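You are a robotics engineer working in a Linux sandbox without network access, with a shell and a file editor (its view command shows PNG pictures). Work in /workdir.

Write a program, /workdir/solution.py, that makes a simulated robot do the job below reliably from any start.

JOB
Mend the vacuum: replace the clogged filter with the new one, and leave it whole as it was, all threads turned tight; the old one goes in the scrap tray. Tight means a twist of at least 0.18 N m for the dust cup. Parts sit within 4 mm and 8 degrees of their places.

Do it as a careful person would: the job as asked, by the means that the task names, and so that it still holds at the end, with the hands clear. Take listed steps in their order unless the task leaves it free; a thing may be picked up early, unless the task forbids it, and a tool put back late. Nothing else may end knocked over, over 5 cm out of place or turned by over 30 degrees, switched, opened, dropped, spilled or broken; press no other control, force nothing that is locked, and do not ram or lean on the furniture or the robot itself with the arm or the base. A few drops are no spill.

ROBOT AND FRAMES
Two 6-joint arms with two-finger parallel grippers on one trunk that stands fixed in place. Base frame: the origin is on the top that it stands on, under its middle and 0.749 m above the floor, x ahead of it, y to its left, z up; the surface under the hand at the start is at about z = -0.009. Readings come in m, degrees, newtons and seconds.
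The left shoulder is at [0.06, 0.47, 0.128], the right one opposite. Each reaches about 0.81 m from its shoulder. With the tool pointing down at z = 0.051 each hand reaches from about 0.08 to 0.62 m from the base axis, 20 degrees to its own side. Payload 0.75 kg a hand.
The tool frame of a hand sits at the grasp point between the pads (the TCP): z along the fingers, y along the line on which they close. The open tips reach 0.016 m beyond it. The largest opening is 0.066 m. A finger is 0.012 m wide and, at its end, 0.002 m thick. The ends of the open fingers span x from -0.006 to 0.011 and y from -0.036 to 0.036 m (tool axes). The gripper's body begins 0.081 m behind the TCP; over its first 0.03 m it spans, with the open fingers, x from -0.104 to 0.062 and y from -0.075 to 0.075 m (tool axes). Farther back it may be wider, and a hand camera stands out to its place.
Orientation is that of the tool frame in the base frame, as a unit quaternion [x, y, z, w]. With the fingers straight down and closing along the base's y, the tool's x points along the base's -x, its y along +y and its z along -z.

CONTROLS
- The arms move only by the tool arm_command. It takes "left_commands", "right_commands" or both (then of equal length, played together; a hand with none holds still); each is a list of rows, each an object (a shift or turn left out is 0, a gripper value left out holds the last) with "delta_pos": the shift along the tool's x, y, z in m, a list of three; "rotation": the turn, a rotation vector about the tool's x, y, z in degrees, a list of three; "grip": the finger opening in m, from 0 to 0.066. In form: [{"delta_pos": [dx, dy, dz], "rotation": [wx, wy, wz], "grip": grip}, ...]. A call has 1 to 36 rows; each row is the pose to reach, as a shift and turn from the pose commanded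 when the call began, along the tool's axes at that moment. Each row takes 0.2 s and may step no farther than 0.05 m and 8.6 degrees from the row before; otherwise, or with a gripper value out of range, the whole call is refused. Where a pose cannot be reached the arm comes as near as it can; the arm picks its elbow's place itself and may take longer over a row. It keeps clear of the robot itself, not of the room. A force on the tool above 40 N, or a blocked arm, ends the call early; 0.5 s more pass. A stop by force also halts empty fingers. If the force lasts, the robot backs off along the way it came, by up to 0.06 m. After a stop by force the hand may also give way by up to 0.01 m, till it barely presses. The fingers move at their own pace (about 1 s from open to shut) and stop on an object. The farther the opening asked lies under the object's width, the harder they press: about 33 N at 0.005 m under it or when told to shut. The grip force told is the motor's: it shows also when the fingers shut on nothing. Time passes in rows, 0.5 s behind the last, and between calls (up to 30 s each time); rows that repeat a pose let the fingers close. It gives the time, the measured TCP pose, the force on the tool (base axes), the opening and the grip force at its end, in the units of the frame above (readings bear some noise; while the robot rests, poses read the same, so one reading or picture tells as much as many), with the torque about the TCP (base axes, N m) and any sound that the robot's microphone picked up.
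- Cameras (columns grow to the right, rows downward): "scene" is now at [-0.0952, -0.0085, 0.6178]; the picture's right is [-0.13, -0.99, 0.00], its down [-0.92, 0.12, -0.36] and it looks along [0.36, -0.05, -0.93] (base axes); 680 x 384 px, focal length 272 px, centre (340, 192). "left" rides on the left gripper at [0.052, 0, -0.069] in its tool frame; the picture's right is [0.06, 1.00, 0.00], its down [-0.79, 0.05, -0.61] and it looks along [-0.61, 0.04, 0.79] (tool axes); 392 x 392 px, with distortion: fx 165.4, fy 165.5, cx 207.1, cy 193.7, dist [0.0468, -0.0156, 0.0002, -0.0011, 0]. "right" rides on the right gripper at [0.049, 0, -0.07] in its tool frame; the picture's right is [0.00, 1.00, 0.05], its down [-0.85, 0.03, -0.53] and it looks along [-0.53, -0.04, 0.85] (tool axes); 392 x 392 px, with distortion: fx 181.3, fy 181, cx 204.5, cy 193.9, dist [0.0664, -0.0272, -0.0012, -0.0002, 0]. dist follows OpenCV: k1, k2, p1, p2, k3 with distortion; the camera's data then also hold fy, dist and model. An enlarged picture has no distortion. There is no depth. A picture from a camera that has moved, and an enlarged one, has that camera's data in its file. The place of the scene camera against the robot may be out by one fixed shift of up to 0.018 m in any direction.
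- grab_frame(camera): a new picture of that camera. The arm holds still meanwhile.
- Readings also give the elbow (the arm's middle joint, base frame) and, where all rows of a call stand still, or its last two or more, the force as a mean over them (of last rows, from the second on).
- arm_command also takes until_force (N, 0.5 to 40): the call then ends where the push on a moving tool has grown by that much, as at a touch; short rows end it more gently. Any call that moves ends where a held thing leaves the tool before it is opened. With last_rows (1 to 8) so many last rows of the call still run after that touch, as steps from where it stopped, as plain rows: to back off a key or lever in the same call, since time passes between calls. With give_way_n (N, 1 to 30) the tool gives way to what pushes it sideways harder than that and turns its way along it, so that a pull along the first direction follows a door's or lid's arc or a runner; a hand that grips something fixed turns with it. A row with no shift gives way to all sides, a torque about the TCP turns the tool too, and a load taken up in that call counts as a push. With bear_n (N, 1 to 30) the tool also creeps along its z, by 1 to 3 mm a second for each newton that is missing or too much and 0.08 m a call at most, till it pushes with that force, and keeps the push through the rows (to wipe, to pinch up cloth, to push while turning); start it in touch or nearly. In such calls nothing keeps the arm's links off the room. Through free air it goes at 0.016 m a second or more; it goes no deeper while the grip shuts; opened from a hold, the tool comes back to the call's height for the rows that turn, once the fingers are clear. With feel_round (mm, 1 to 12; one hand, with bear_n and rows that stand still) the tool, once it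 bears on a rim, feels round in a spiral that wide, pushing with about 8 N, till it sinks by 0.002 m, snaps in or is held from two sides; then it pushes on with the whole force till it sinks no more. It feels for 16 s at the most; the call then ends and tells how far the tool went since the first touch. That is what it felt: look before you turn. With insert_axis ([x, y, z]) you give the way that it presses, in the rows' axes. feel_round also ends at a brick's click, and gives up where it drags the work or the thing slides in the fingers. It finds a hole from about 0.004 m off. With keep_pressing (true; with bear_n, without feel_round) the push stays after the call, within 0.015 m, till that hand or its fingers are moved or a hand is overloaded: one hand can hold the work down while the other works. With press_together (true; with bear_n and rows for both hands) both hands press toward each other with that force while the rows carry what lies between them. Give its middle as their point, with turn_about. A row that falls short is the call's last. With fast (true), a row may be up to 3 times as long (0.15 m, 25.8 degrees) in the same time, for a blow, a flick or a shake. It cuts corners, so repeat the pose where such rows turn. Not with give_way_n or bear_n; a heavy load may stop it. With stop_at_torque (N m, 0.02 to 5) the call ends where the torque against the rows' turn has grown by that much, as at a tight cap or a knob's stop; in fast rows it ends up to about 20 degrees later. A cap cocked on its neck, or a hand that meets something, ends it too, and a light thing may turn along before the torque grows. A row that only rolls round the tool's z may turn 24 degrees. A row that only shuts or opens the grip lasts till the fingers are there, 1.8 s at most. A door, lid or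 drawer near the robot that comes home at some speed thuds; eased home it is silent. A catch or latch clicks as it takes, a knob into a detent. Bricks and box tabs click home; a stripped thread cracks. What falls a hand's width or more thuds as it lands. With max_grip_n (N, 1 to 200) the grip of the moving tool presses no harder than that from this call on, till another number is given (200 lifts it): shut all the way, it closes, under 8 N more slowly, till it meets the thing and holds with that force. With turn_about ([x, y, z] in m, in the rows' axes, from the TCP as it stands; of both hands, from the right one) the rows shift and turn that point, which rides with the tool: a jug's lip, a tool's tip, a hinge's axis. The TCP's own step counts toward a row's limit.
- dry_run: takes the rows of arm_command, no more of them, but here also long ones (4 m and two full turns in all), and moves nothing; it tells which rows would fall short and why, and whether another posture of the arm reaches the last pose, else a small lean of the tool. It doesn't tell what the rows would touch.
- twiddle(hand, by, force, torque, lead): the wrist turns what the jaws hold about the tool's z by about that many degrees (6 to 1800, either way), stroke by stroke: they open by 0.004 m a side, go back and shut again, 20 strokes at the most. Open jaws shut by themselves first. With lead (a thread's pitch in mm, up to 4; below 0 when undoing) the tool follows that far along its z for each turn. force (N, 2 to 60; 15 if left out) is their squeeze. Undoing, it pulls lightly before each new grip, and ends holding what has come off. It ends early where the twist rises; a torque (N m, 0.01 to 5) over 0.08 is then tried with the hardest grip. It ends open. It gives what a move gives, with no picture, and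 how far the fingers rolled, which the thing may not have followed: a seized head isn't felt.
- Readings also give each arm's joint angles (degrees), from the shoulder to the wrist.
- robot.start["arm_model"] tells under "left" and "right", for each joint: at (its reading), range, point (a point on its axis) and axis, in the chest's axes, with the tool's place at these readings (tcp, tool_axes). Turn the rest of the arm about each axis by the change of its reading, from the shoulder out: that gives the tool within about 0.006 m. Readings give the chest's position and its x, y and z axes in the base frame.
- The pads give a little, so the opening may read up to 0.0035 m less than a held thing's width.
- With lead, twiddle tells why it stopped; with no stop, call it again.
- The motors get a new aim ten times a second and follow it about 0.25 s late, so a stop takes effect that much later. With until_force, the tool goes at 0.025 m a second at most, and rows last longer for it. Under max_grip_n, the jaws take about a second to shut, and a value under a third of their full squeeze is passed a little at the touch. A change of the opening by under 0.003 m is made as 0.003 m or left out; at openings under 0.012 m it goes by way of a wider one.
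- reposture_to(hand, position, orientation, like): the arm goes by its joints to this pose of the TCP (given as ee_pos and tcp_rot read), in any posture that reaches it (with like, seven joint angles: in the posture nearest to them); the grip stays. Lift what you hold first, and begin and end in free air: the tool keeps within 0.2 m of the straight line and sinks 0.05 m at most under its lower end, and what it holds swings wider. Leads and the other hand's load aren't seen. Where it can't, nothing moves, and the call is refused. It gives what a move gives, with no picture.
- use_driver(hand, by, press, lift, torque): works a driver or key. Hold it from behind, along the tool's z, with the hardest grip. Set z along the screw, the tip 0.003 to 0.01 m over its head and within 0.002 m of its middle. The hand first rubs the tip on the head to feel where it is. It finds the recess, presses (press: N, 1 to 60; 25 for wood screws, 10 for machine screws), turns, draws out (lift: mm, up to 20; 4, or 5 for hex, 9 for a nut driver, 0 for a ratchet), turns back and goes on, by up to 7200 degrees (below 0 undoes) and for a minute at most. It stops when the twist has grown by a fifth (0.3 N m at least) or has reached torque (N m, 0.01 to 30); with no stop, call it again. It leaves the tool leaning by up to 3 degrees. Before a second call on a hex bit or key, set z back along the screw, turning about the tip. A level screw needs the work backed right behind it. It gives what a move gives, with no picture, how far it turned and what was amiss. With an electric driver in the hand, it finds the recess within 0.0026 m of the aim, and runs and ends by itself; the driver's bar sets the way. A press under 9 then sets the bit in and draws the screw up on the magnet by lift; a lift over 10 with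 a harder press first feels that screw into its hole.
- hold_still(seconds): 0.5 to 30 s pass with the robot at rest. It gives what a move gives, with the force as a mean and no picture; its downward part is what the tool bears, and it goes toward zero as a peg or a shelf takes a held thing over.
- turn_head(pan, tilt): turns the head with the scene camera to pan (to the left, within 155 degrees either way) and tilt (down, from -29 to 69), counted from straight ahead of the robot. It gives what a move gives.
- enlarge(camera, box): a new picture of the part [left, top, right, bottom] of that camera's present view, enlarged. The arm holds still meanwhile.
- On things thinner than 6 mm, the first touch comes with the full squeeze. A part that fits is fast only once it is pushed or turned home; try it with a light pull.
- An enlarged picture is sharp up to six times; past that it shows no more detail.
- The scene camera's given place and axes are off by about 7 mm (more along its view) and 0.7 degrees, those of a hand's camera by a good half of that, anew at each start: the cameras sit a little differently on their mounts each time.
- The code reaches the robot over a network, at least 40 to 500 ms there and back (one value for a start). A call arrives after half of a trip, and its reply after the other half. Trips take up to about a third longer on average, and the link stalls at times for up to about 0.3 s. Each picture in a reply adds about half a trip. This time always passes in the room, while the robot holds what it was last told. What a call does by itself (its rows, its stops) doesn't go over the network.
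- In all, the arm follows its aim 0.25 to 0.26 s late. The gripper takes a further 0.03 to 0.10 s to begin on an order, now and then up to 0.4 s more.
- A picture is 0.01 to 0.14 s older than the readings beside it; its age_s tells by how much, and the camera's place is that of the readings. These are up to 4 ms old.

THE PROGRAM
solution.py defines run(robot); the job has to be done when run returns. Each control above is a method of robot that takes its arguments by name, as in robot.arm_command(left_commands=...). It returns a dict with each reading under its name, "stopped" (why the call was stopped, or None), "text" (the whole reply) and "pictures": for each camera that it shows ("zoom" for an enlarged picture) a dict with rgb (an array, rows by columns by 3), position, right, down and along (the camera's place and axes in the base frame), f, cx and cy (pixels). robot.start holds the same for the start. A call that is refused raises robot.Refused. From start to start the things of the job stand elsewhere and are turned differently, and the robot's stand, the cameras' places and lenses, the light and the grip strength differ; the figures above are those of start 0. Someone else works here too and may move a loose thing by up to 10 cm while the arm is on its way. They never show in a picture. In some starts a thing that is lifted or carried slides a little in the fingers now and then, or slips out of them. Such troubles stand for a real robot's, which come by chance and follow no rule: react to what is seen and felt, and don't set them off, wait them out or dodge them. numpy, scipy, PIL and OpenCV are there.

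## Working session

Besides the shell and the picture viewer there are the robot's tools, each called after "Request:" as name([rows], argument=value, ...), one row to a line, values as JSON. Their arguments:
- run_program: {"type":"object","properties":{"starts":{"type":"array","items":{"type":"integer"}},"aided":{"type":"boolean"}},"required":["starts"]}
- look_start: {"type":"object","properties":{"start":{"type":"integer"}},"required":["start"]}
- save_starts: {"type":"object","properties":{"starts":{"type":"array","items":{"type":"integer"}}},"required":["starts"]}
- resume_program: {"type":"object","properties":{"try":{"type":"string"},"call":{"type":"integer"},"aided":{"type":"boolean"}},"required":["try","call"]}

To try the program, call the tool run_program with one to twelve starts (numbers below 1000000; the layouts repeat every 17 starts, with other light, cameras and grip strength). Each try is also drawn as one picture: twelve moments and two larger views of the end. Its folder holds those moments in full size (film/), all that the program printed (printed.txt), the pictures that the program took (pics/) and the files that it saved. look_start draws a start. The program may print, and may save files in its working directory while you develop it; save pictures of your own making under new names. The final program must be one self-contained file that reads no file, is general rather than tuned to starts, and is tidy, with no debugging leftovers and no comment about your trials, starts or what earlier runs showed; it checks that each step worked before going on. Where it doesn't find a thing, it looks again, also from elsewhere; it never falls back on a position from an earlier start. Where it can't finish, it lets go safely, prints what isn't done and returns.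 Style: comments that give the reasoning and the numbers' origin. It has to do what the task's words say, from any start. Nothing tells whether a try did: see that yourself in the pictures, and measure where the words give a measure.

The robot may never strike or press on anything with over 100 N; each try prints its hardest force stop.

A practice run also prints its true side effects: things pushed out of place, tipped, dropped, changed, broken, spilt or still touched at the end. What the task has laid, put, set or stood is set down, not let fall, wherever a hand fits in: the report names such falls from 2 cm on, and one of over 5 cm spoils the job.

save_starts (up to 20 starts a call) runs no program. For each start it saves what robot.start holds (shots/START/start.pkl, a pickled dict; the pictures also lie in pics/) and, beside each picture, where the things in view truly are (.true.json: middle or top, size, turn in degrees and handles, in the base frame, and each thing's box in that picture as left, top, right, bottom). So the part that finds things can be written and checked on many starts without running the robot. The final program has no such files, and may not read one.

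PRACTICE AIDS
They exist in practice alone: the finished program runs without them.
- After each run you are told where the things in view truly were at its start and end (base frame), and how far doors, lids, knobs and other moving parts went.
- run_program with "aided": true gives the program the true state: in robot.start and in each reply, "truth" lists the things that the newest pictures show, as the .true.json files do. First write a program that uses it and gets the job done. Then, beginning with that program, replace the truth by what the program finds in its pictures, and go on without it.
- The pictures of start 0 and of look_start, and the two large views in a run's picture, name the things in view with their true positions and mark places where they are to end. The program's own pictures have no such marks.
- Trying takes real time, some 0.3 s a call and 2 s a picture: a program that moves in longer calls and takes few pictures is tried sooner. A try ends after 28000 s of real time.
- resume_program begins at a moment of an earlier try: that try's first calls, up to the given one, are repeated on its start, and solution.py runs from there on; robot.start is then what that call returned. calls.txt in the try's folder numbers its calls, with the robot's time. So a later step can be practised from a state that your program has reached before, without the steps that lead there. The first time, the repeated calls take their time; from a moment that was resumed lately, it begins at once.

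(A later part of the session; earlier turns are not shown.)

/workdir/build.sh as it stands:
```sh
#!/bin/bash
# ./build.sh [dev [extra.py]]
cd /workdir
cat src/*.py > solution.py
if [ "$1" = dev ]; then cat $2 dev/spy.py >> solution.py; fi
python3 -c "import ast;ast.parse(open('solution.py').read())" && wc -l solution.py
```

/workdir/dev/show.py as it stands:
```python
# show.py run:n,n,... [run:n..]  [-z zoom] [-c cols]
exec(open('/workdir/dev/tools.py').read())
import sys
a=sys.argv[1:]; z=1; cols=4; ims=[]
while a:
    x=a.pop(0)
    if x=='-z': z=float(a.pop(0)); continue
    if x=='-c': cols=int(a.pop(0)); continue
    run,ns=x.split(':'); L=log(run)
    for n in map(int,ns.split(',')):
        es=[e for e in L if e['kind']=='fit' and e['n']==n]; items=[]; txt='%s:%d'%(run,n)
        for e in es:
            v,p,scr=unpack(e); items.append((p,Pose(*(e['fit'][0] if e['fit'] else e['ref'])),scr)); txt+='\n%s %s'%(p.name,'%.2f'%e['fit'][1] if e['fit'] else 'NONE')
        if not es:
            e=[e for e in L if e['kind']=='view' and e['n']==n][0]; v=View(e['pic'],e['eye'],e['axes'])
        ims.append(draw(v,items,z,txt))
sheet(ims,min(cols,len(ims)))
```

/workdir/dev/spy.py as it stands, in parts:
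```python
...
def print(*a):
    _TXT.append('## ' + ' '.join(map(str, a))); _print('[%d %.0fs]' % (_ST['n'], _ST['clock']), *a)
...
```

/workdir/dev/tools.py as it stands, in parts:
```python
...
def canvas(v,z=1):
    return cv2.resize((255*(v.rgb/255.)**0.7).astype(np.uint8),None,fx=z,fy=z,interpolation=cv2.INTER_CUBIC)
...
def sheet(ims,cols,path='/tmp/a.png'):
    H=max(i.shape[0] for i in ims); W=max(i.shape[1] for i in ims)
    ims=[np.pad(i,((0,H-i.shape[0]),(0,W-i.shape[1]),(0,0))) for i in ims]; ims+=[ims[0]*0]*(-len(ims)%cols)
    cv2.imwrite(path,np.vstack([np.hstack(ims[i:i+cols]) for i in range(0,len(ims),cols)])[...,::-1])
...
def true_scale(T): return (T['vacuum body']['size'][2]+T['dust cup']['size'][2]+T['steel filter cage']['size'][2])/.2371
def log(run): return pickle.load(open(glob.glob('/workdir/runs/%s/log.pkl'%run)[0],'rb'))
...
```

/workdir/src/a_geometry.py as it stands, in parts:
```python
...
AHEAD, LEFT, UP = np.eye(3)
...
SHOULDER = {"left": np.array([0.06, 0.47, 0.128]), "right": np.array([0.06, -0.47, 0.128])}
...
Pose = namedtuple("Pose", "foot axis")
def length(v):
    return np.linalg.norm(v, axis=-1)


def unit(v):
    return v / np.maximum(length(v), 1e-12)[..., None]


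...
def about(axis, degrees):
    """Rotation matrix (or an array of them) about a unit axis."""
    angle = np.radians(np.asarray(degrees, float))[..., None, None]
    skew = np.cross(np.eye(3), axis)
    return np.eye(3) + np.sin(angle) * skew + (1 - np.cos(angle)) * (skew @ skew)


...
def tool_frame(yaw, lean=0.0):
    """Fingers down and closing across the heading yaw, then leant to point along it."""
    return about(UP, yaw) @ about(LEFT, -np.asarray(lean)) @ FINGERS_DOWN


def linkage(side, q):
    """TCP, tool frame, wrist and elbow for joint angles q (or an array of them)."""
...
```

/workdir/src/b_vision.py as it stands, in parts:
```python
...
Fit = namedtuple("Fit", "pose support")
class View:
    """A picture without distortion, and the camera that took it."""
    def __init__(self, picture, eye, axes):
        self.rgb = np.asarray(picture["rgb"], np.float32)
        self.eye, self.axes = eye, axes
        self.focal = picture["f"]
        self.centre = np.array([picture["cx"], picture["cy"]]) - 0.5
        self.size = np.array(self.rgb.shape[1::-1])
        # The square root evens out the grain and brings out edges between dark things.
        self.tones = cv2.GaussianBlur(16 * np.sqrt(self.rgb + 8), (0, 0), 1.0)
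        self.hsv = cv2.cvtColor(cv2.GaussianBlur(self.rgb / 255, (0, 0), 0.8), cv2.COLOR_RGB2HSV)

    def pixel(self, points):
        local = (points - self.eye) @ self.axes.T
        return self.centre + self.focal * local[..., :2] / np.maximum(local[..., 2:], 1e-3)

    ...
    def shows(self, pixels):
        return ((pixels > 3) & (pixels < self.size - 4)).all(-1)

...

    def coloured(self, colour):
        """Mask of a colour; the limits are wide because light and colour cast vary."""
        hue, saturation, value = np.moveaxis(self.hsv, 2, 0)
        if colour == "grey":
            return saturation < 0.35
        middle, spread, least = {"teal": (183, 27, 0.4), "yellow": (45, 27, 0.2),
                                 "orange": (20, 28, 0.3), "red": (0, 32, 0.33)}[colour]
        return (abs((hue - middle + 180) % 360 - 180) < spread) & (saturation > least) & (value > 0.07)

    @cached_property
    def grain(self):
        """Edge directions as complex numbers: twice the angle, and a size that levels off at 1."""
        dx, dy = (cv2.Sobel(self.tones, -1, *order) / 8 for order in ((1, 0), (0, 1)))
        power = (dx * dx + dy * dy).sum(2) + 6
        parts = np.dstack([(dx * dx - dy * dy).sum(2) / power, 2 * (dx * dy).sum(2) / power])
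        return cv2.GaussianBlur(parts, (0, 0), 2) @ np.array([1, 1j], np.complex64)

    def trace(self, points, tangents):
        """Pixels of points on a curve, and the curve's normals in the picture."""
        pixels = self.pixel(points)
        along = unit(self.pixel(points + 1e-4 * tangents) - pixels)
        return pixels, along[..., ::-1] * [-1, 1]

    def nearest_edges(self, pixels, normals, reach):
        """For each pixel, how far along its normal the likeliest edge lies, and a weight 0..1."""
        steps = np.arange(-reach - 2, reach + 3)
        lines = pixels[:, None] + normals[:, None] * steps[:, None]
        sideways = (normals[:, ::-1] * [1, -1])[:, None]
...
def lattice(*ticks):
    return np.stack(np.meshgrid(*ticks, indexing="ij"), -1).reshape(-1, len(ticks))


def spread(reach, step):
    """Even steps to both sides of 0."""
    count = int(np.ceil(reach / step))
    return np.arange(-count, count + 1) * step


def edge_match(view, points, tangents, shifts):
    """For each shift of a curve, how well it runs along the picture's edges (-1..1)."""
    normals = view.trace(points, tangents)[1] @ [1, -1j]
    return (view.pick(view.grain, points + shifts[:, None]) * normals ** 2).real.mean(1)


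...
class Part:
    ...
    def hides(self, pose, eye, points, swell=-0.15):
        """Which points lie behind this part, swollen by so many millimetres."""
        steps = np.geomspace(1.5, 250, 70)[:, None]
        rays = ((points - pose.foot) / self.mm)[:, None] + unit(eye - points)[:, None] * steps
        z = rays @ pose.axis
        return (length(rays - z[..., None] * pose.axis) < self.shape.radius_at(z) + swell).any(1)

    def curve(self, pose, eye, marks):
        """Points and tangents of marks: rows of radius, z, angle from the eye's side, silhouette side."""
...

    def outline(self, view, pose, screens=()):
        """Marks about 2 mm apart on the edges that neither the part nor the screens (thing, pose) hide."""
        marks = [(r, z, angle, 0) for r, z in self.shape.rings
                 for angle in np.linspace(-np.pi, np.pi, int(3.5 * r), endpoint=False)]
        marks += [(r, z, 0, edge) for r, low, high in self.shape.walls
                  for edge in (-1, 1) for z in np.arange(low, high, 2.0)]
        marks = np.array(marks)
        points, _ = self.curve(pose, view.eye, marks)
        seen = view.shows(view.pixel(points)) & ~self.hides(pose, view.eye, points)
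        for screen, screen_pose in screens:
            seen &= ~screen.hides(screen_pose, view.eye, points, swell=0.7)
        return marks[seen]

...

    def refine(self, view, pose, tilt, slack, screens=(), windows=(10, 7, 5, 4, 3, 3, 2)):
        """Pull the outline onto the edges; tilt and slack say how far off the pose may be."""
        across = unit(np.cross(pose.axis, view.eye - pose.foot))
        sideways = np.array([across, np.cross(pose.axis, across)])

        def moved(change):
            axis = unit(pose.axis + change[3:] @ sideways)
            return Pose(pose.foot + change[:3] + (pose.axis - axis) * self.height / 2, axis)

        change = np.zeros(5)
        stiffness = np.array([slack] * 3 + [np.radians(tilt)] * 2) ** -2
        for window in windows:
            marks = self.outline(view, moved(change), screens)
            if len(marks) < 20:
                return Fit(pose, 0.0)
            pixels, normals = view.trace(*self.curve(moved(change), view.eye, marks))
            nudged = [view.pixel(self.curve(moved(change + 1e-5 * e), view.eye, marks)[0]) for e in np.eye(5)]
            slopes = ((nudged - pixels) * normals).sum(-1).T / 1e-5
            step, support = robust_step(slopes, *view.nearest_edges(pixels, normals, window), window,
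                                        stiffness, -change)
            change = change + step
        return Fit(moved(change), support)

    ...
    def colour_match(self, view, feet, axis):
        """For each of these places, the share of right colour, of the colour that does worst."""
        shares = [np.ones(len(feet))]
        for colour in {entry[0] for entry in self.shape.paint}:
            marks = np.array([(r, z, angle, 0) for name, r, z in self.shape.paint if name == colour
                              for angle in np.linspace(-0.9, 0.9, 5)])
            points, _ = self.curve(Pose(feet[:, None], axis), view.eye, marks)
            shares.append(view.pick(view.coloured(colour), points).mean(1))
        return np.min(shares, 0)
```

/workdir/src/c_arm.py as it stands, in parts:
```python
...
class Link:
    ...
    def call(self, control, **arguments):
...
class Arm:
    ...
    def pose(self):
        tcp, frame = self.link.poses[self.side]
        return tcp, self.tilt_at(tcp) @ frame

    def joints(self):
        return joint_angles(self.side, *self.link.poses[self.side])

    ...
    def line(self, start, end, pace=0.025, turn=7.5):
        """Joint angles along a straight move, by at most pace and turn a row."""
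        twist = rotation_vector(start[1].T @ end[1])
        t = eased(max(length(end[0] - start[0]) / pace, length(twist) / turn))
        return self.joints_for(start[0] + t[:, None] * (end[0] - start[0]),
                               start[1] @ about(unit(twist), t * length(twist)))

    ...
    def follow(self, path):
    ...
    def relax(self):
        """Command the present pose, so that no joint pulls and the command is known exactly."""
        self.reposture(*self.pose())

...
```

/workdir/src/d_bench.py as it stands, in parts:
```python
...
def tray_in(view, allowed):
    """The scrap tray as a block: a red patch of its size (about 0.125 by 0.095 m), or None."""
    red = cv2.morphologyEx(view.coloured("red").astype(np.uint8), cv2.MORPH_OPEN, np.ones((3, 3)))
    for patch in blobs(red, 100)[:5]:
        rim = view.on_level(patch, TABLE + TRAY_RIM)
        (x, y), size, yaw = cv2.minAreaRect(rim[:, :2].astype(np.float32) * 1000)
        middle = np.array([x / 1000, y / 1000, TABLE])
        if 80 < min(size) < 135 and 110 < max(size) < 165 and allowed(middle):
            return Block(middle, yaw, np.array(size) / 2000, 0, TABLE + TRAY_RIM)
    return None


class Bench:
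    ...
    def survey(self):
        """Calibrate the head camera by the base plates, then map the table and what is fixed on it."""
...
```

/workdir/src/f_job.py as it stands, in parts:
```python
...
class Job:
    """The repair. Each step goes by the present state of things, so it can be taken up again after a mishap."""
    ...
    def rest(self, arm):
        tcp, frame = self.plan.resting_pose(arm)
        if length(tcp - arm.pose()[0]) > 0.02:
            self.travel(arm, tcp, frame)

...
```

View /tmp/a.png

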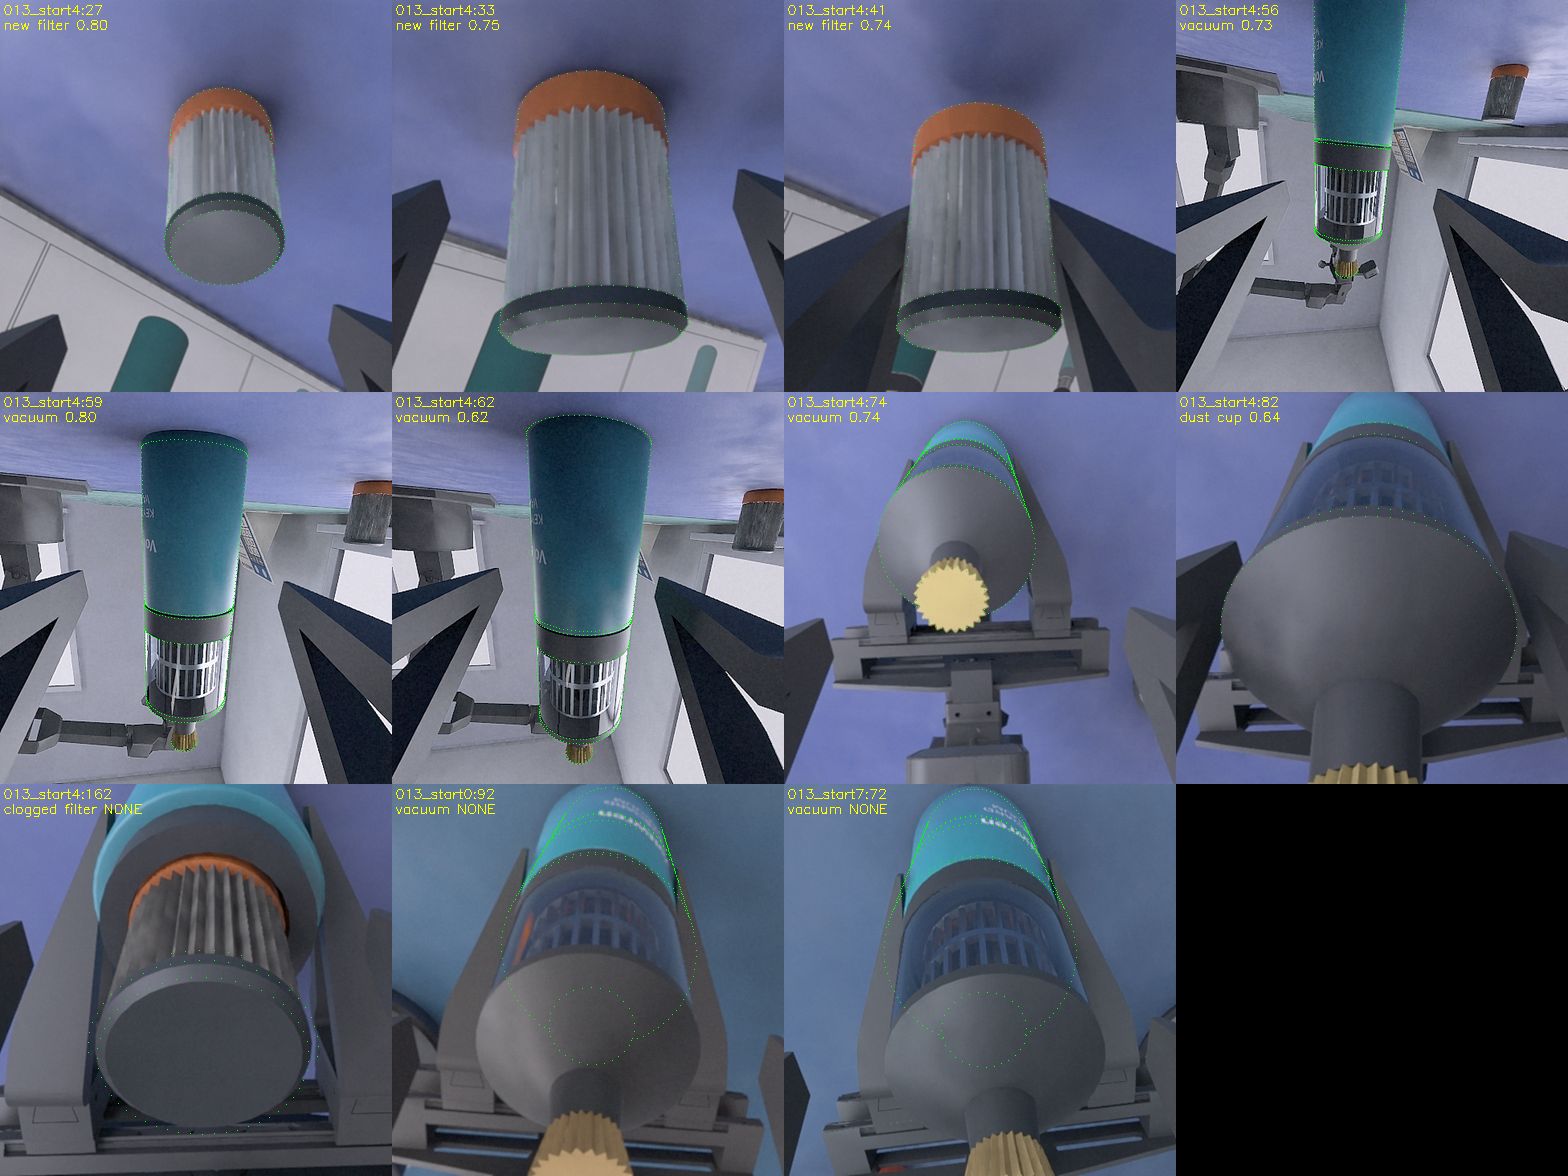

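```bash
cd /workdir && cat > /tmp/x.py <<'EOF'
exec(open('/workdir/dev/tools.py').read())
for run in ('013_start4','013_start0','013_start7'):
    L=log(run); V=[e for e in L if e['kind']=='view' and 'look' in e['where'] and 'enlarged' not in e['where']]
    T=[e for e in L if e['kind']=='fit'][-1]; print(run,'scale',T['part']['scale'],true_scale(T['truth']),{k:v['size'] for k,v in T['truth'].items() if 'size' in v and 'tray' not in k and 'leaf' not in k})
    print([ (e['n']) for e in L if e['kind']=='fit' and e['fit'] and e['fit'][0][0][2]<-.03])
L=log('013_start4')
for e in L:
    if e['kind']=='call' and 85<=e['n']<=105 and 'right_joint angles' in e['rep']: print(e['n'],e['rep']['clock'],e['where'][-14:],e['rep']['right_joint angles'],e['rep']['right_wrist_force'],e['rep']['left_ee_pos'])
print(e['rep'].keys())
EOF
python3 /tmp/x.py; grep -n '"delta_pos' runs/013_start4/calls.txt | head -2 | cut -c1-300; sed -n 86,88p runs/013_start4/calls.txt | cut -c1-400
```

```text
013_start4 scale 1.052756450232748 1.045972163644032 {'vacuum body': [0.054, 0.054, 0.096], 'new filter': [0.033, 0.033, 0.048], 'steel filter cage': [0.04, 0.04, 0.045], 'dust cup': [0.054, 0.054, 0.107], 'clogged filter': [0.033, 0.033, 0.048]}
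[]
013_start0 scale 1.034046134062693 1.0291016448755799 {'vacuum body': [0.053, 0.053, 0.095], 'new filter': [0.033, 0.033, 0.047], 'steel filter cage': [0.04, 0.04, 0.044], 'dust cup': [0.053, 0.053, 0.105], 'clogged filter': [0.033, 0.033, 0.047]}
[22, 90]
013_start7 scale 1.0417670467162583 1.0291016448755799 {'vacuum body': [0.054, 0.054, 0.095], 'new filter': [0.033, 0.033, 0.048], 'steel filter cage': [0.04, 0.04, 0.044], 'dust cup': [0.054, 0.054, 0.105], 'clogged filter': [0.033, 0.033, 0.048]}
[69]
85 187.7 ew>regrip>grip [64.9, 10.0, 0.0, 95.9, -0.6, 73.8, -41.7] [-1.0, -3.9, -1.8] [0.2251, -0.1106, 0.0605]
86 191.5 grip>settle>go [65.1, 10.2, 0.0, 96.1, -0.7, 73.7, 13.3] [-4.1, -8.8, -0.8] [0.2251, -0.1106, 0.0605]
87 193.1 grip>settle>go [64.9, 9.4, 0.0, 96.1, -0.5, 73.6, 13.7] [2.9, 6.3, -2.8] [0.2251, -0.1106, 0.0605]
88 194.5 grip>settle>go [64.9, 9.9, 0.0, 96.0, -0.6, 73.7, 13.8] [-6.6, -11.5, -2.7] [0.2251, -0.1106, 0.0605]
89 196.3 ew>regrip>grip [64.9, 10.0, 0.0, 95.9, -0.6, 73.9, 13.8] [-0.5, 0.5, 2.8] [0.2251, -0.1106, 0.0605]
90 202.3 ove>unscrew>go [64.8, 9.9, 0.0, 95.9, -0.5, 73.9, -96.6] [6.1, 16.4, -2.6] [0.225, -0.1107, 0.0606]
91 203.5 ew>regrip>grip [64.8, 9.4, 0.0, 95.9, -0.5, 73.9, -96.8] [5.4, 11.4, -0.2] [0.225, -0.1107, 0.0606]
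92 209.4 grip>settle>go [64.9, 9.9, 0.0, 96.3, -0.6, 73.5, 13.4] [-1.8, -2.4, 2.8] [0.225, -0.1107, 0.0606]
93 210.8 grip>settle>go [64.9, 10.2, 0.0, 95.6, -0.6, 74.1, 13.4] [-5.3, -11.2, -4.3] [0.225, -0.1107, 0.0606]
94 212.4 grip>settle>go [64.8, 9.8, 0.0, 95.6, -0.6, 74.2, 13.8] [6.0, 14.3, 2.0] [0.225, -0.1107, 0.0605]
95 213.9 grip>settle>go [64.9, 10.0, 0.0, 95.8, -0.7, 73.8, 13.5] [-1.1, -1.9, 2.1] [0.225, -0.1107, 0.0605]
96 215.4 grip>settle>go [65.0, 10.0, 0.0, 96.0, -0.8, 74.1, 13.3] [2.9, 6.3, -1.2] [0.225, -0.1107, 0.0605]
97 217.4 ew>regrip>grip [65.0, 10.0, 0.0, 96.0, -0.7, 74.1, 13.3] [5.6, 11.8, 1.5] [0.225, -0.1107, 0.0605]
98 223.1 ove>unscrew>go [64.7, 9.7, 0.0, 96.0, -0.6, 73.9, -95.9] [-2.0, -2.7, -11.1] [0.2245, -0.1111, 0.0608]
99 224.4 ew>regrip>grip [64.7, 9.7, 0.0, 95.6, -0.8, 74.0, -96.5] [-0.3, -1.2, -7.7] [0.2245, -0.1111, 0.0606]
100 230.1 grip>settle>go [65.0, 9.7, 0.0, 96.1, -0.6, 73.9, 13.1] [2.4, 5.7, 4.6] [0.2245, -0.1111, 0.0605]
101 231.6 grip>settle>go [65.0, 9.9, 0.0, 96.0, -0.7, 73.9, 14.0] [-5.2, -12.2, -3.9] [0.2245, -0.1111, 0.0605]
102 233.0 grip>settle>go [64.9, 9.9, 0.0, 95.5, -0.7, 74.3, 13.4] [-0.3, -0.1, -8.2] [0.2245, -0.1111, 0.0605]
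103 234.5 grip>settle>go [64.9, 9.6, 0.0, 95.7, -0.7, 74.0, 13.5] [5.7, 13.2, 1.4] [0.2245, -0.1111, 0.0605]
104 236.0 grip>settle>go [65.0, 9.8, 0.0, 95.8, -0.7, 74.0, 13.8] [1.3, 0.7, 3.9] [0.2245, -0.1111, 0.0605]
105 237.8 ew>regrip>grip [65.0, 9.9, 0.0, 95.8, -0.7, 73.9, 13.6] [1.0, 4.2, 7.3] [0.2244, -0.1111, 0.0604]
86 191.5 s arm_command
87 193.1 s arm_command
88 194.5 s arm_commandTraceback (most recent call last):
  File "/tmp/x.py", line 9, in <module>
    print(e['rep'].keys())
          ~^^^^^^^
KeyError: 'rep'
```

```bash
cd /workdir && cat > dev/x1.py <<'EOF'

def run(robot):
    J=Job(robot); J.link.call("turn_head", pan=0, tilt=69); J.bench.survey(); out=[]
    rng=np.random.default_rng(1)
    for a in J.arms: a.relax(); J.rest(a)
    a=J.arms[1]
    for r,z in ((.40,.13),(.29,.13),(.46,.2)):
        b=40; p0=SHOULDER['right']+about(UP,b)@[r,0,z-.128]; F=tool_frame(b)
        def mv(p,f,tag):
            q0,a0=a.joints(),a.aim; path=a.line(a.pose(),(p,f),.01 if length(p-a.pose()[0])<.06 else .02); a.follow(path); qs=[a.joints()]
            for i in range(2): J.link.call('hold_still',seconds=.5); qs.append(a.joints())
            out.append(dict(r=r,tag=tag,q0=q0,a0=a0,want=path[-1],aim=a.aim,qs=qs,p=p))
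        mv(p0,F,'big')
        for d in (.04,0,-.003,-.006,-.009,-.006,-.003,0,-.002,0,-.001,0): mv(p0+UP*d,F,'z')
        for i in range(14): mv(p0+rng.normal(0,.002,3),F,'rnd')
        for t in (50,-50,0): mv(p0,tool_frame(b+t),'roll')
    import pickle; pickle.dump(out,open('moves.pkl','wb'))
EOF
./build.sh dev dev/x1.py; python3 dev/show.py 013_start0:90,27 013_start7:69 013_start4:134,137,159,132,157
```

```text
1584 solution.pyTraceback (most recent call last):
  File "/workdir/dev/show.py", line 15, in <module>
    e=[e for e in L if e['kind']=='view' and e['n']==n][0]; v=View(e['pic'],e['eye'],e['axes'])
      ~~~~~~~~~~~~~~~~~~~~~~~~~~~~~~~~~~~~~~~~~~~~~~~~~^^^
IndexError: list index out of range
```

Request:
run_program(starts=[0,17,34], aided=true)

```text
start 0: the program ran to its end; ended at 359 s after 275 calls; force stops 0; side effects: none; picture: runs/014_start0/film.png
truly, at the start (base frame, m): vacuum body middle [0.078, 0.271, 0.038], turned 139.0 degrees; new filter middle [0.064, 0.133, 0.015], turned -154.0 degrees; steel filter cage middle [0.078, 0.271, 0.108], turned 139.0 degrees; dust cup middle [0.078, 0.271, 0.127], turned -139.0 degrees; clogged filter middle [0.078, 0.271, 0.101], turned 139.0 degrees; scrap tray inside top [0.081, -0.281, -0.005], turned 94.0 degrees; scrap tray middle [0.081, -0.281, 0.005], turned 94.0 degrees
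truly, at the end (base frame, m): vacuum body middle [0.078, 0.271, 0.038], turned 139.0 degrees; new filter middle [0.064, 0.133, 0.015], turned -154.0 degrees; steel filter cage middle [0.078, 0.271, 0.108], turned 139.0 degrees; dust cup middle [0.078, 0.271, 0.127], turned -139.0 degrees; clogged filter middle [0.078, 0.271, 0.101], turned 139.0 degrees; scrap tray inside top [0.081, -0.281, -0.005], turned 94.0 degrees; scrap tray middle [0.081, -0.281, 0.005], turned 94.0 degrees

start 17: the program ran to its end; ended at 347 s after 275 calls; force stops 0; side effects: none; picture: runs/014_start17/film.png
truly, at the start (base frame, m): vacuum body middle [0.078, 0.271, 0.038], turned 139.0 degrees; new filter middle [0.064, 0.133, 0.015], turned -154.0 degrees; steel filter cage middle [0.078, 0.271, 0.108], turned 139.0 degrees; dust cup middle [0.078, 0.271, 0.127], turned -139.0 degrees; scrap tray inside top [0.081, -0.281, -0.005], turned 94.0 degrees; scrap tray middle [0.081, -0.281, 0.005], turned 94.0 degrees
truly, at the end (base frame, m): vacuum body middle [0.078, 0.271, 0.038], turned 139.0 degrees; new filter middle [0.064, 0.133, 0.015], turned -154.0 degrees; steel filter cage middle [0.078, 0.271, 0.108], turned 139.0 degrees; dust cup middle [0.078, 0.271, 0.127], turned -139.0 degrees; scrap tray inside top [0.081, -0.281, -0.005], turned 94.0 degrees; scrap tray middle [0.081, -0.281, 0.005], turned 94.0 degrees

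start 34: the program ran to its end; ended at 410 s after 275 calls; force stops 0; side effects: none; picture: runs/014_start34/film.png
truly, at the start (base frame, m): vacuum body middle [0.078, 0.271, 0.038], turned 139.0 degrees; new filter middle [0.064, 0.133, 0.015], turned -154.0 degrees; steel filter cage middle [0.078, 0.271, 0.108], turned 139.0 degrees; dust cup middle [0.078, 0.271, 0.127], turned -139.0 degrees; scrap tray inside top [0.081, -0.281, -0.005], turned 94.0 degrees; scrap tray middle [0.081, -0.281, 0.005], turned 94.0 degrees
truly, at the end (base frame, m): vacuum body middle [0.078, 0.271, 0.038], turned 139.0 degrees; new filter middle [0.064, 0.133, 0.015], turned -154.0 degrees; steel filter cage middle [0.078, 0.271, 0.108], turned 139.0 degrees; dust cup middle [0.078, 0.271, 0.127], turned -139.0 degrees; clogged filter middle [0.078, 0.271, 0.101], turned 139.0 degrees; scrap tray inside top [0.081, -0.281, -0.005], turned 94.0 degrees; scrap tray middle [0.081, -0.281, 0.005], turned 94.0 degrees
```

```bash
cd /workdir && cat > /tmp/x.py <<'EOF'
exec(open('/workdir/dev/tools.py').read())
np.set_printoptions(precision=2,floatmode='fixed',sign=' ')
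M=pickle.load(open('runs/014_start0/moves.pkl','rb'))
for m in M[:30]:
    P=[linkage('right',q)[0] for q in m['qs']]
    print(m['tag'].ljust(4),'turn',(m['want']-m['q0'])[[0,1,2,4]],'lead',(m['aim']-m['qs'][-1])[[0,1,2,4]],'miss',(m['qs'][-1]-m['want'])[[0,1,2,4]],'mm',((P[-1]-m['p'])@about(UP,40)*1000),'late %.1f %.1f'%(length(P[1]-P[0])*1e3,length(P[2]-P[1])*1e3))
for s in (0,17,34):
    M=pickle.load(open('runs/014_start%d/moves.pkl'%s,'rb'))
    for r in (.29,.4,.46):
        X=[m for m in M if m['r']==r]; T=np.array([m['qs'][-1]-m['q0'] for m in X]); Ld=np.array([m['aim']-m['qs'][-1] for m in X])
        E=np.array([(linkage('right',m['qs'][-1])[0]-m['p'])@about(UP,40)*1000 for m in X])
        late=np.array([[length(linkage('right',m['qs'][i+1])[0]-linkage('right',m['qs'][i])[0])*1e3 for i in (0,1)] for m in X])
        print(s,r,' '.join('%.2f(%.2f)/%.2f(%.2f)'%(Ld[T[:,j]<-.05,j].mean(),Ld[T[:,j]<-.05,j].std(),Ld[T[:,j]>.05,j].mean(),Ld[T[:,j]>.05,j].std()) for j in (0,1,2,4)),'rms',np.sqrt((E**2).mean(0)),'late',late.mean(0))
EOF
python3 /tmp/x.py 2>/dev/null;  python3 dev/show.py 013_start0:90 013_start7:69 013_start4:134,137,159,132,157
```

```text
big  turn [ 39.81  29.58   4.89 -34.82] lead [ 0.14 -0.21 -0.74  0.04] miss [ 0.03  0.16 -0.01 -0.56] mm [ 1.99  0.53 -1.10] late 0.6 0.0
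z    turn [-0.03 -1.80 -5.59  7.79] lead [-0.14 -1.99 -1.17  0.40] miss [ 0.12 -0.01  0.42 -0.30] mm [-0.75  1.00 -2.10] late 0.0 0.0
z    turn [-0.12  1.64  5.18 -6.93] lead [-0.04 -0.08  0.14 -0.46] miss [-0.12  0.03 -0.04 -0.06] mm [ 0.38 -1.38 -0.00] late 0.1 0.0
z    turn [ 0.12  0.13  0.41 -0.48] lead [ 0.20 -0.23  0.29 -0.49] miss [-0.03  0.18 -0.19 -0.03] mm [ 1.03  0.16 -0.30] late 0.1 0.0
z    turn [ 0.03 -0.01  0.56 -0.50] lead [ 0.12 -0.69  0.02 -0.07] miss [ 0.06 -0.05  0.08 -0.45] mm [ 1.19 -0.11  0.00] late 0.0 0.0
z    turn [-0.06  0.22  0.29 -0.08] lead [-0.21 -0.01  0.06 -0.12] miss [ 0.07 -0.04  0.04 -0.40] mm [ 1.18  0.82  0.10] late 0.0 0.0
z    turn [-0.07 -0.12 -0.41  0.93] lead [-0.03 -1.88 -1.09  0.62] miss [-0.14 -0.12  0.34 -0.52] mm [ 0.09 -0.49 -0.90] late 0.1 0.0
z    turn [ 0.14 -0.05 -0.71  1.05] lead [ 0.23 -1.89 -1.16  0.43] miss [-0.06 -0.08  0.41 -0.33] mm [-0.91 -0.43 -1.50] late 0.0 0.0
z    turn [ 0.06 -0.08 -0.79  0.87] lead [ 0.19 -2.05 -0.69  0.10] miss [-0.02  0.05 -0.06  0.00] mm [ 0.27 -0.12 -0.10] late 0.0 0.0
z    turn [ 0.02  0.05  0.31 -0.36] lead [ 0.15 -0.35 -0.02 -0.27] miss [ 0.04 -0.04  0.12 -0.25] mm [ 0.30 -0.40 -0.30] late 0.0 0.0
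z    turn [-0.04 -0.06 -0.37  0.61] lead [-0.13 -1.94 -0.82  0.03] miss [ 0.07  0.08  0.07  0.07] mm [-0.58  0.73 -0.90] late 0.1 0.0
z    turn [-0.07 -0.02  0.05 -0.24] lead [-0.11 -2.00  0.05 -0.29] miss [-0.06  0.03 -0.08 -0.23] mm [ 1.21 -1.17  0.20] late 0.0 0.0
z    turn [ 0.06 -0.08 -0.04  0.41] lead [-0.02 -2.00 -0.75  0.20] miss [ 0.15 -0.00  0.18 -0.10] mm [-0.55  0.31 -0.90] late 0.2 0.1
rnd  turn [-0.04  0.26 -0.67  0.33] lead [-0.13 -0.07 -0.90  0.41] miss [ 0.01  0.02  0.15 -0.31] mm [ 0.35  0.28 -0.86] late 0.6 0.0
rnd  turn [ 0.32 -0.46  0.43  0.18] lead [ 0.26 -2.09  0.09  0.09] miss [-0.09  0.09  0.01  0.01] mm [-0.05 -0.51 -0.69] late 0.1 0.0
rnd  turn [-0.12  0.05 -0.17  0.02] lead [-0.27 -0.29 -0.81  0.10] miss [ 0.10 -0.13  0.06 -0.00] mm [-0.31  0.16  0.57] late 0.0 0.0
rnd  turn [-0.37  0.21 -0.25  0.11] lead [-0.59  0.05 -0.93  0.20] miss [ 0.42 -0.10  0.18 -0.10] mm [-0.52  2.04 -0.19] late 0.0 0.0
rnd  turn [-0.27 -0.12  0.54 -0.39] lead [-0.20 -2.11  0.35 -0.40] miss [ 0.03  0.11 -0.25 -0.12] mm [ 1.65  0.33  0.46] late 0.2 0.0
rnd  turn [-0.23  0.28 -0.38  0.35] lead [-0.16  0.11 -1.00  0.29] miss [-0.01 -0.16  0.25 -0.19] mm [-0.56 -0.18 -0.12] late 0.0 0.0
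rnd  turn [ 0.20 -0.32  0.30  0.13] lead [ 0.21 -2.25  0.26 -0.17] miss [-0.04  0.25 -0.16  0.27] mm [-0.16 -0.26 -0.92] late 0.0 0.0
rnd  turn [ 0.29  0.15 -0.79  0.28] lead [ 0.10 -0.33 -0.58 -0.15] miss [ 0.07  0.28 -0.17  0.25] mm [-0.03  0.54 -1.11] late 0.4 0.0
rnd  turn [-0.32 -1.57  2.42 -1.21] lead [-0.29 -2.14  0.28 -0.45] miss [ 0.12  0.14 -0.18 -0.07] mm [ 1.12  0.71 -0.05] late 0.2 0.0
rnd  turn [-0.08  0.94 -1.46  0.63] lead [-0.21 -0.14 -0.95  0.39] miss [ 0.04  0.09  0.20 -0.29] mm [ 0.03  0.31 -1.63] late 0.0 0.0
rnd  turn [-0.80  0.37 -0.60  0.23] lead [-0.27 -0.16 -0.77  0.30] miss [ 0.10  0.11  0.02 -0.20] mm [ 0.59  0.17 -0.84] late 0.2 0.0
rnd  turn [ 0.30  0.17 -0.82  0.72] lead [ 0.14  0.02 -1.12  0.54] miss [ 0.03 -0.07  0.37 -0.44] mm [-0.26  0.47 -1.33] late 0.0 0.0
rnd  turn [-0.07 -1.12  1.49 -0.22] lead [-0.21 -1.93 -0.08 -0.08] miss [ 0.05 -0.07  0.18 -0.44] mm [ 0.64 -0.04 -0.43] late 0.7 0.0
rnd  turn [-0.08  0.43 -0.34  0.23] lead [-0.10 -0.22 -0.70 -0.07] miss [-0.07  0.17 -0.05  0.17] mm [-0.31  0.31 -0.93] late 0.5 0.0
roll turn [ 0.36  0.01 -0.47  0.18] lead [ 0.06 -0.76 -0.74  0.07] miss [ 0.11  0.18 -0.01  0.03] mm [-0.05 -0.50 -1.20] late 0.0 0.0
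roll turn [-0.11 -0.18  0.01 -0.03] lead [-0.06 -1.99  0.06 -0.24] miss [-0.10 -0.00 -0.05 -0.27] mm [ 1.19 -0.11  0.30] late 0.8 0.0
roll turn [ 0.10  0.00  0.05  0.27] lead [ 0.06 -1.52 -0.01  0.04] miss [ 0.10 -0.01  0.10  0.06] mm [-0.70  0.44 -0.40] late 0.0 0.0
0 0.29 -0.14(0.11)/0.04(0.16) -1.37(0.57)/0.03(0.13) -0.77(0.29)/0.09(0.17) -0.15(0.17)/0.25(0.23) rms [ 0.96  0.53  1.50] late [ 0.09  0.01]
0 0.4 -0.14(0.09)/0.12(0.11) -1.74(0.60)/-0.16(0.21) -0.90(0.18)/-0.01(0.34) -0.26(0.17)/0.19(0.24) rms [ 0.80  0.66  0.86] late [ 0.17  0.00]
0 0.46 -0.13(0.11)/0.08(0.06) -2.44(0.14)/-1.36(1.07) -0.67(0.28)/0.29(0.22) -0.30(0.24)/0.09(0.25) rms [ 1.48  0.72  2.65] late [ 0.20  0.00]
17 0.29 -0.10(0.15)/0.12(0.13) -1.51(0.16)/0.00(0.12) -0.87(0.16)/-0.04(0.28) -0.16(0.23)/0.18(0.16) rms [ 0.77  0.71  1.33] late [ 0.08  0.00]
17 0.4 -0.14(0.08)/0.08(0.14) -2.02(0.08)/-0.28(0.50) -0.90(0.16)/-0.05(0.30) -0.09(0.21)/0.23(0.16) rms [ 0.91  0.68  1.18] late [ 0.18  0.01]
17 0.46 -0.09(0.10)/0.19(0.09) -2.29(0.17)/-1.08(1.07) -0.92(0.30)/-0.00(0.25) -0.17(0.19)/0.21(0.28) rms [ 0.87  0.69  2.78] late [ 0.13  0.00]
34 0.29 -0.06(0.15)/0.15(0.14) -1.45(0.41)/-0.02(0.14) -0.78(0.12)/0.04(0.29) -0.14(0.14)/0.22(0.17) rms [ 1.00  0.56  1.33] late [ 0.17  0.00]
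34 0.4 -0.09(0.13)/0.17(0.08) -2.09(0.11)/-0.15(0.12) -0.79(0.20)/-0.00(0.34) -0.21(0.16)/0.21(0.19) rms [ 0.73  0.65  1.07] late [ 0.19  0.00]
34 0.46 -0.06(0.18)/0.12(0.12) -2.44(0.14)/-1.60(1.03) -0.64(0.22)/0.21(0.16) -0.24(0.16)/0.11(0.21) rms [ 1.52  0.53  2.94] late [ 0.09  0.00]
```

View /tmp/a.png

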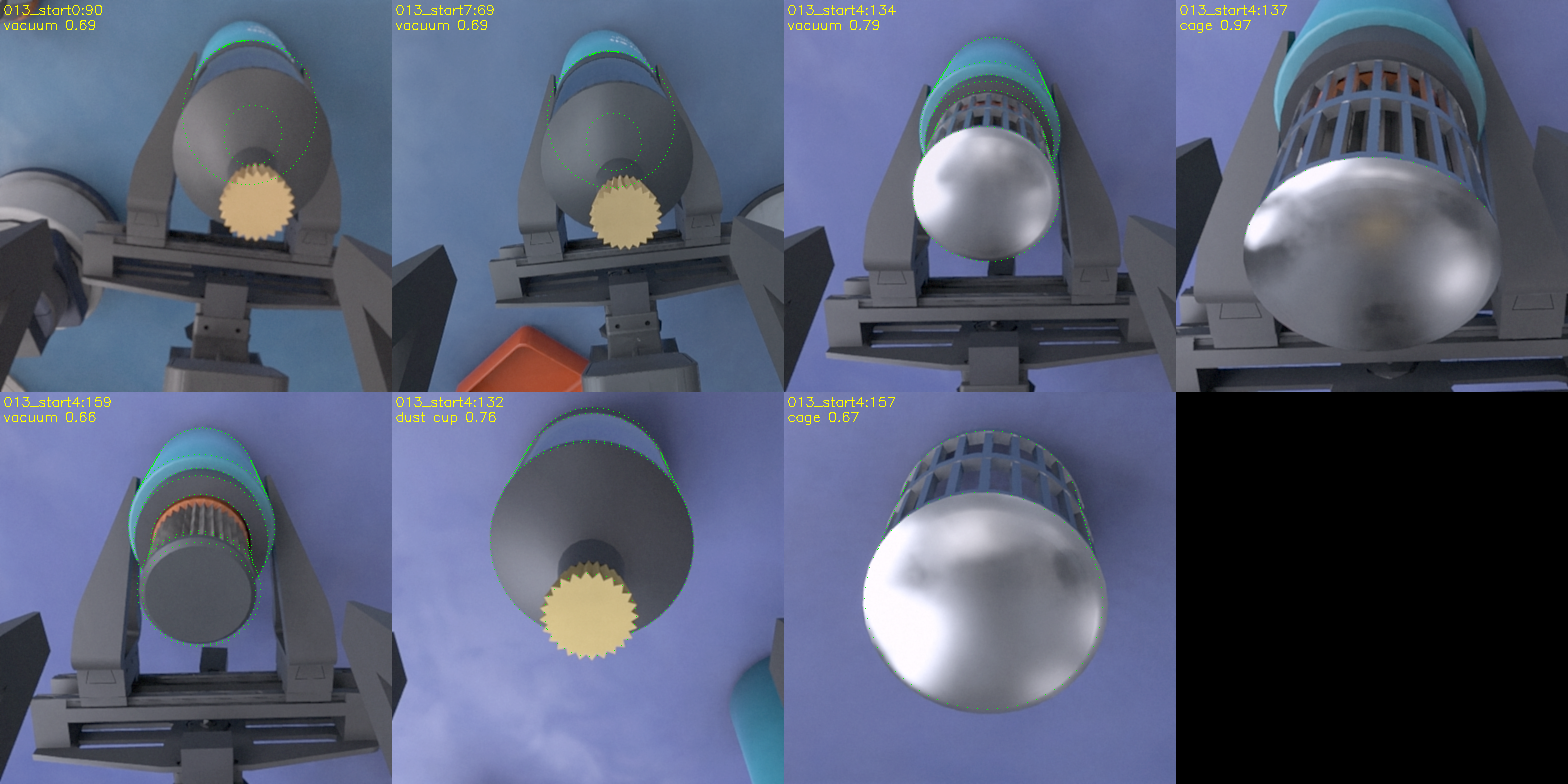

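```bash
cd /workdir && python3 - <<'EOF'
p='src/b_vision.py'; s=open(p).read()
old=s[s.index('    def outline(self'):s.index('    def refine(self')]
new='''    def outline(self, view, pose, screens=(), count=300):
        """Marks, evenly spaced in the picture, on the edges that neither the part nor the screens hide.

        A screen is a thing that can tell what it hides, with its pose.
        """
        marks = [(r, z, angle, 0) for r, z in self.shape.rings
                 for angle in np.linspace(-np.pi, np.pi, int(2 * np.pi * r), endpoint=False)]
        marks += [(r, z, 0, edge) for r, low, high in self.shape.walls for edge in (-1, 1) for z in range(low, high)]
        marks = np.array(marks)
        points, tangents = self.curve(pose, view.eye, marks)
        spans = length(view.pixel(points + 1e-4 * tangents) - view.pixel(points)) * view.shows(view.pixel(points))
        picked = np.diff(np.floor(1.5 * count * np.cumsum(spans) / (spans.sum() + 1e-9)), prepend=0) > 0
        marks, points = marks[picked], points[picked]
        seen = ~self.hides(pose, view.eye, points)
        for screen, screen_pose in screens:
            seen &= ~screen.hides(screen_pose, view.eye, points, swell=0.7)
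        return marks[seen]

    def search(self, view, pose, reach, depth, screens=()):
        """The shift of a pose that matches best: by reach across the line of sight, by depth along it."""
        marks = self.outline(view, pose, screens, count=120)
        if len(marks) < 10:
            return Fit(pose, -1.0)
        points, tangents = self.curve(pose, view.eye, marks)
        sight = points.mean(0) - view.eye
        step = max(2.5 * (sight @ view.axes[2]) / view.focal, reach / 25)
        across = unit(np.cross(sight, view.axes[1]))
        shifts = lattice(spread(reach, step), spread(reach, step), spread(depth, 0.03 * length(sight)))
        shifts = shifts @ [across, np.cross(unit(sight), across), unit(sight)]
        colour = self.colour_match(view, pose.foot + shifts, pose.axis)
        shifts = shifts[colour >= 0.5 * colour.max()]
        match = edge_match(view, points, tangents, shifts)
        return Fit(Pose(pose.foot + shifts[match.argmax()], pose.axis), match.max())

'''
s=s.replace(old,new)
old=s[s.index('    def coloured(self'):s.index('    @cached_property\n    def grain')]
new='''    @cached_property
    def colours(self):
        """A mask for each colour; the limits are wide because light and colour cast vary."""
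        hsv = cv2.cvtColor(cv2.GaussianBlur(self.rgb / 255, (0, 0), 0.8), cv2.COLOR_RGB2HSV)
        hue, saturation, value = np.moveaxis(hsv, 2, 0)
        masks = {name: (abs((hue - middle + 180) % 360 - 180) < width) & (saturation > least) & (value > 0.07)
                 for name, middle, width, least in (("teal", 183, 27, 0.4), ("yellow", 45, 27, 0.2),
                                                    ("orange", 20, 28, 0.3), ("red", 0, 32, 0.33))}
        return masks | {"grey": saturation < 0.35}

'''
s=s.replace(old,new).replace('''        self.hsv = cv2.cvtColor(cv2.GaussianBlur(self.rgb / 255, (0, 0), 0.8), cv2.COLOR_RGB2HSV)
''','').replace('view.coloured(colour)','view.colours[colour]')
open(p,'w').write(s)
p='src/d_bench.py'; s=open(p).read(); s=s.replace('view.coloured("red")','view.colours["red"]'); open(p,'w').write(s)
EOF
python3 - <<'EOF'
exec(open('/workdir/dev/tools.py').read())
L=log('013_start4'); ims=[]
for n,(x0,y0,x1,y1),z in ((162,(80,0,340,360),2),(33,(80,40,340,380),2),(62,(100,190,300,380),4),(157,(60,20,340,340),2)):
    e=[e for e in L if e['kind']=='view' and e['n']==n][0]; v=View(e['pic'],e['eye'],e['axes'])
    ims.append(canvas(v,z)[y0*z:y1*z,x0*z:x1*z])
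sheet([np.hstack([np.pad(i,((0,760-len(i)),(0,0),(0,0))) for i in ims])[::1,::1]],1)
im=cv2.imread('/tmp/a.png'); cv2.imwrite('/tmp/a.png',cv2.resize(im,None,fx=.75,fy=.75,interpolation=cv2.INTER_AREA))
EOF
```

```text
(no output)
```

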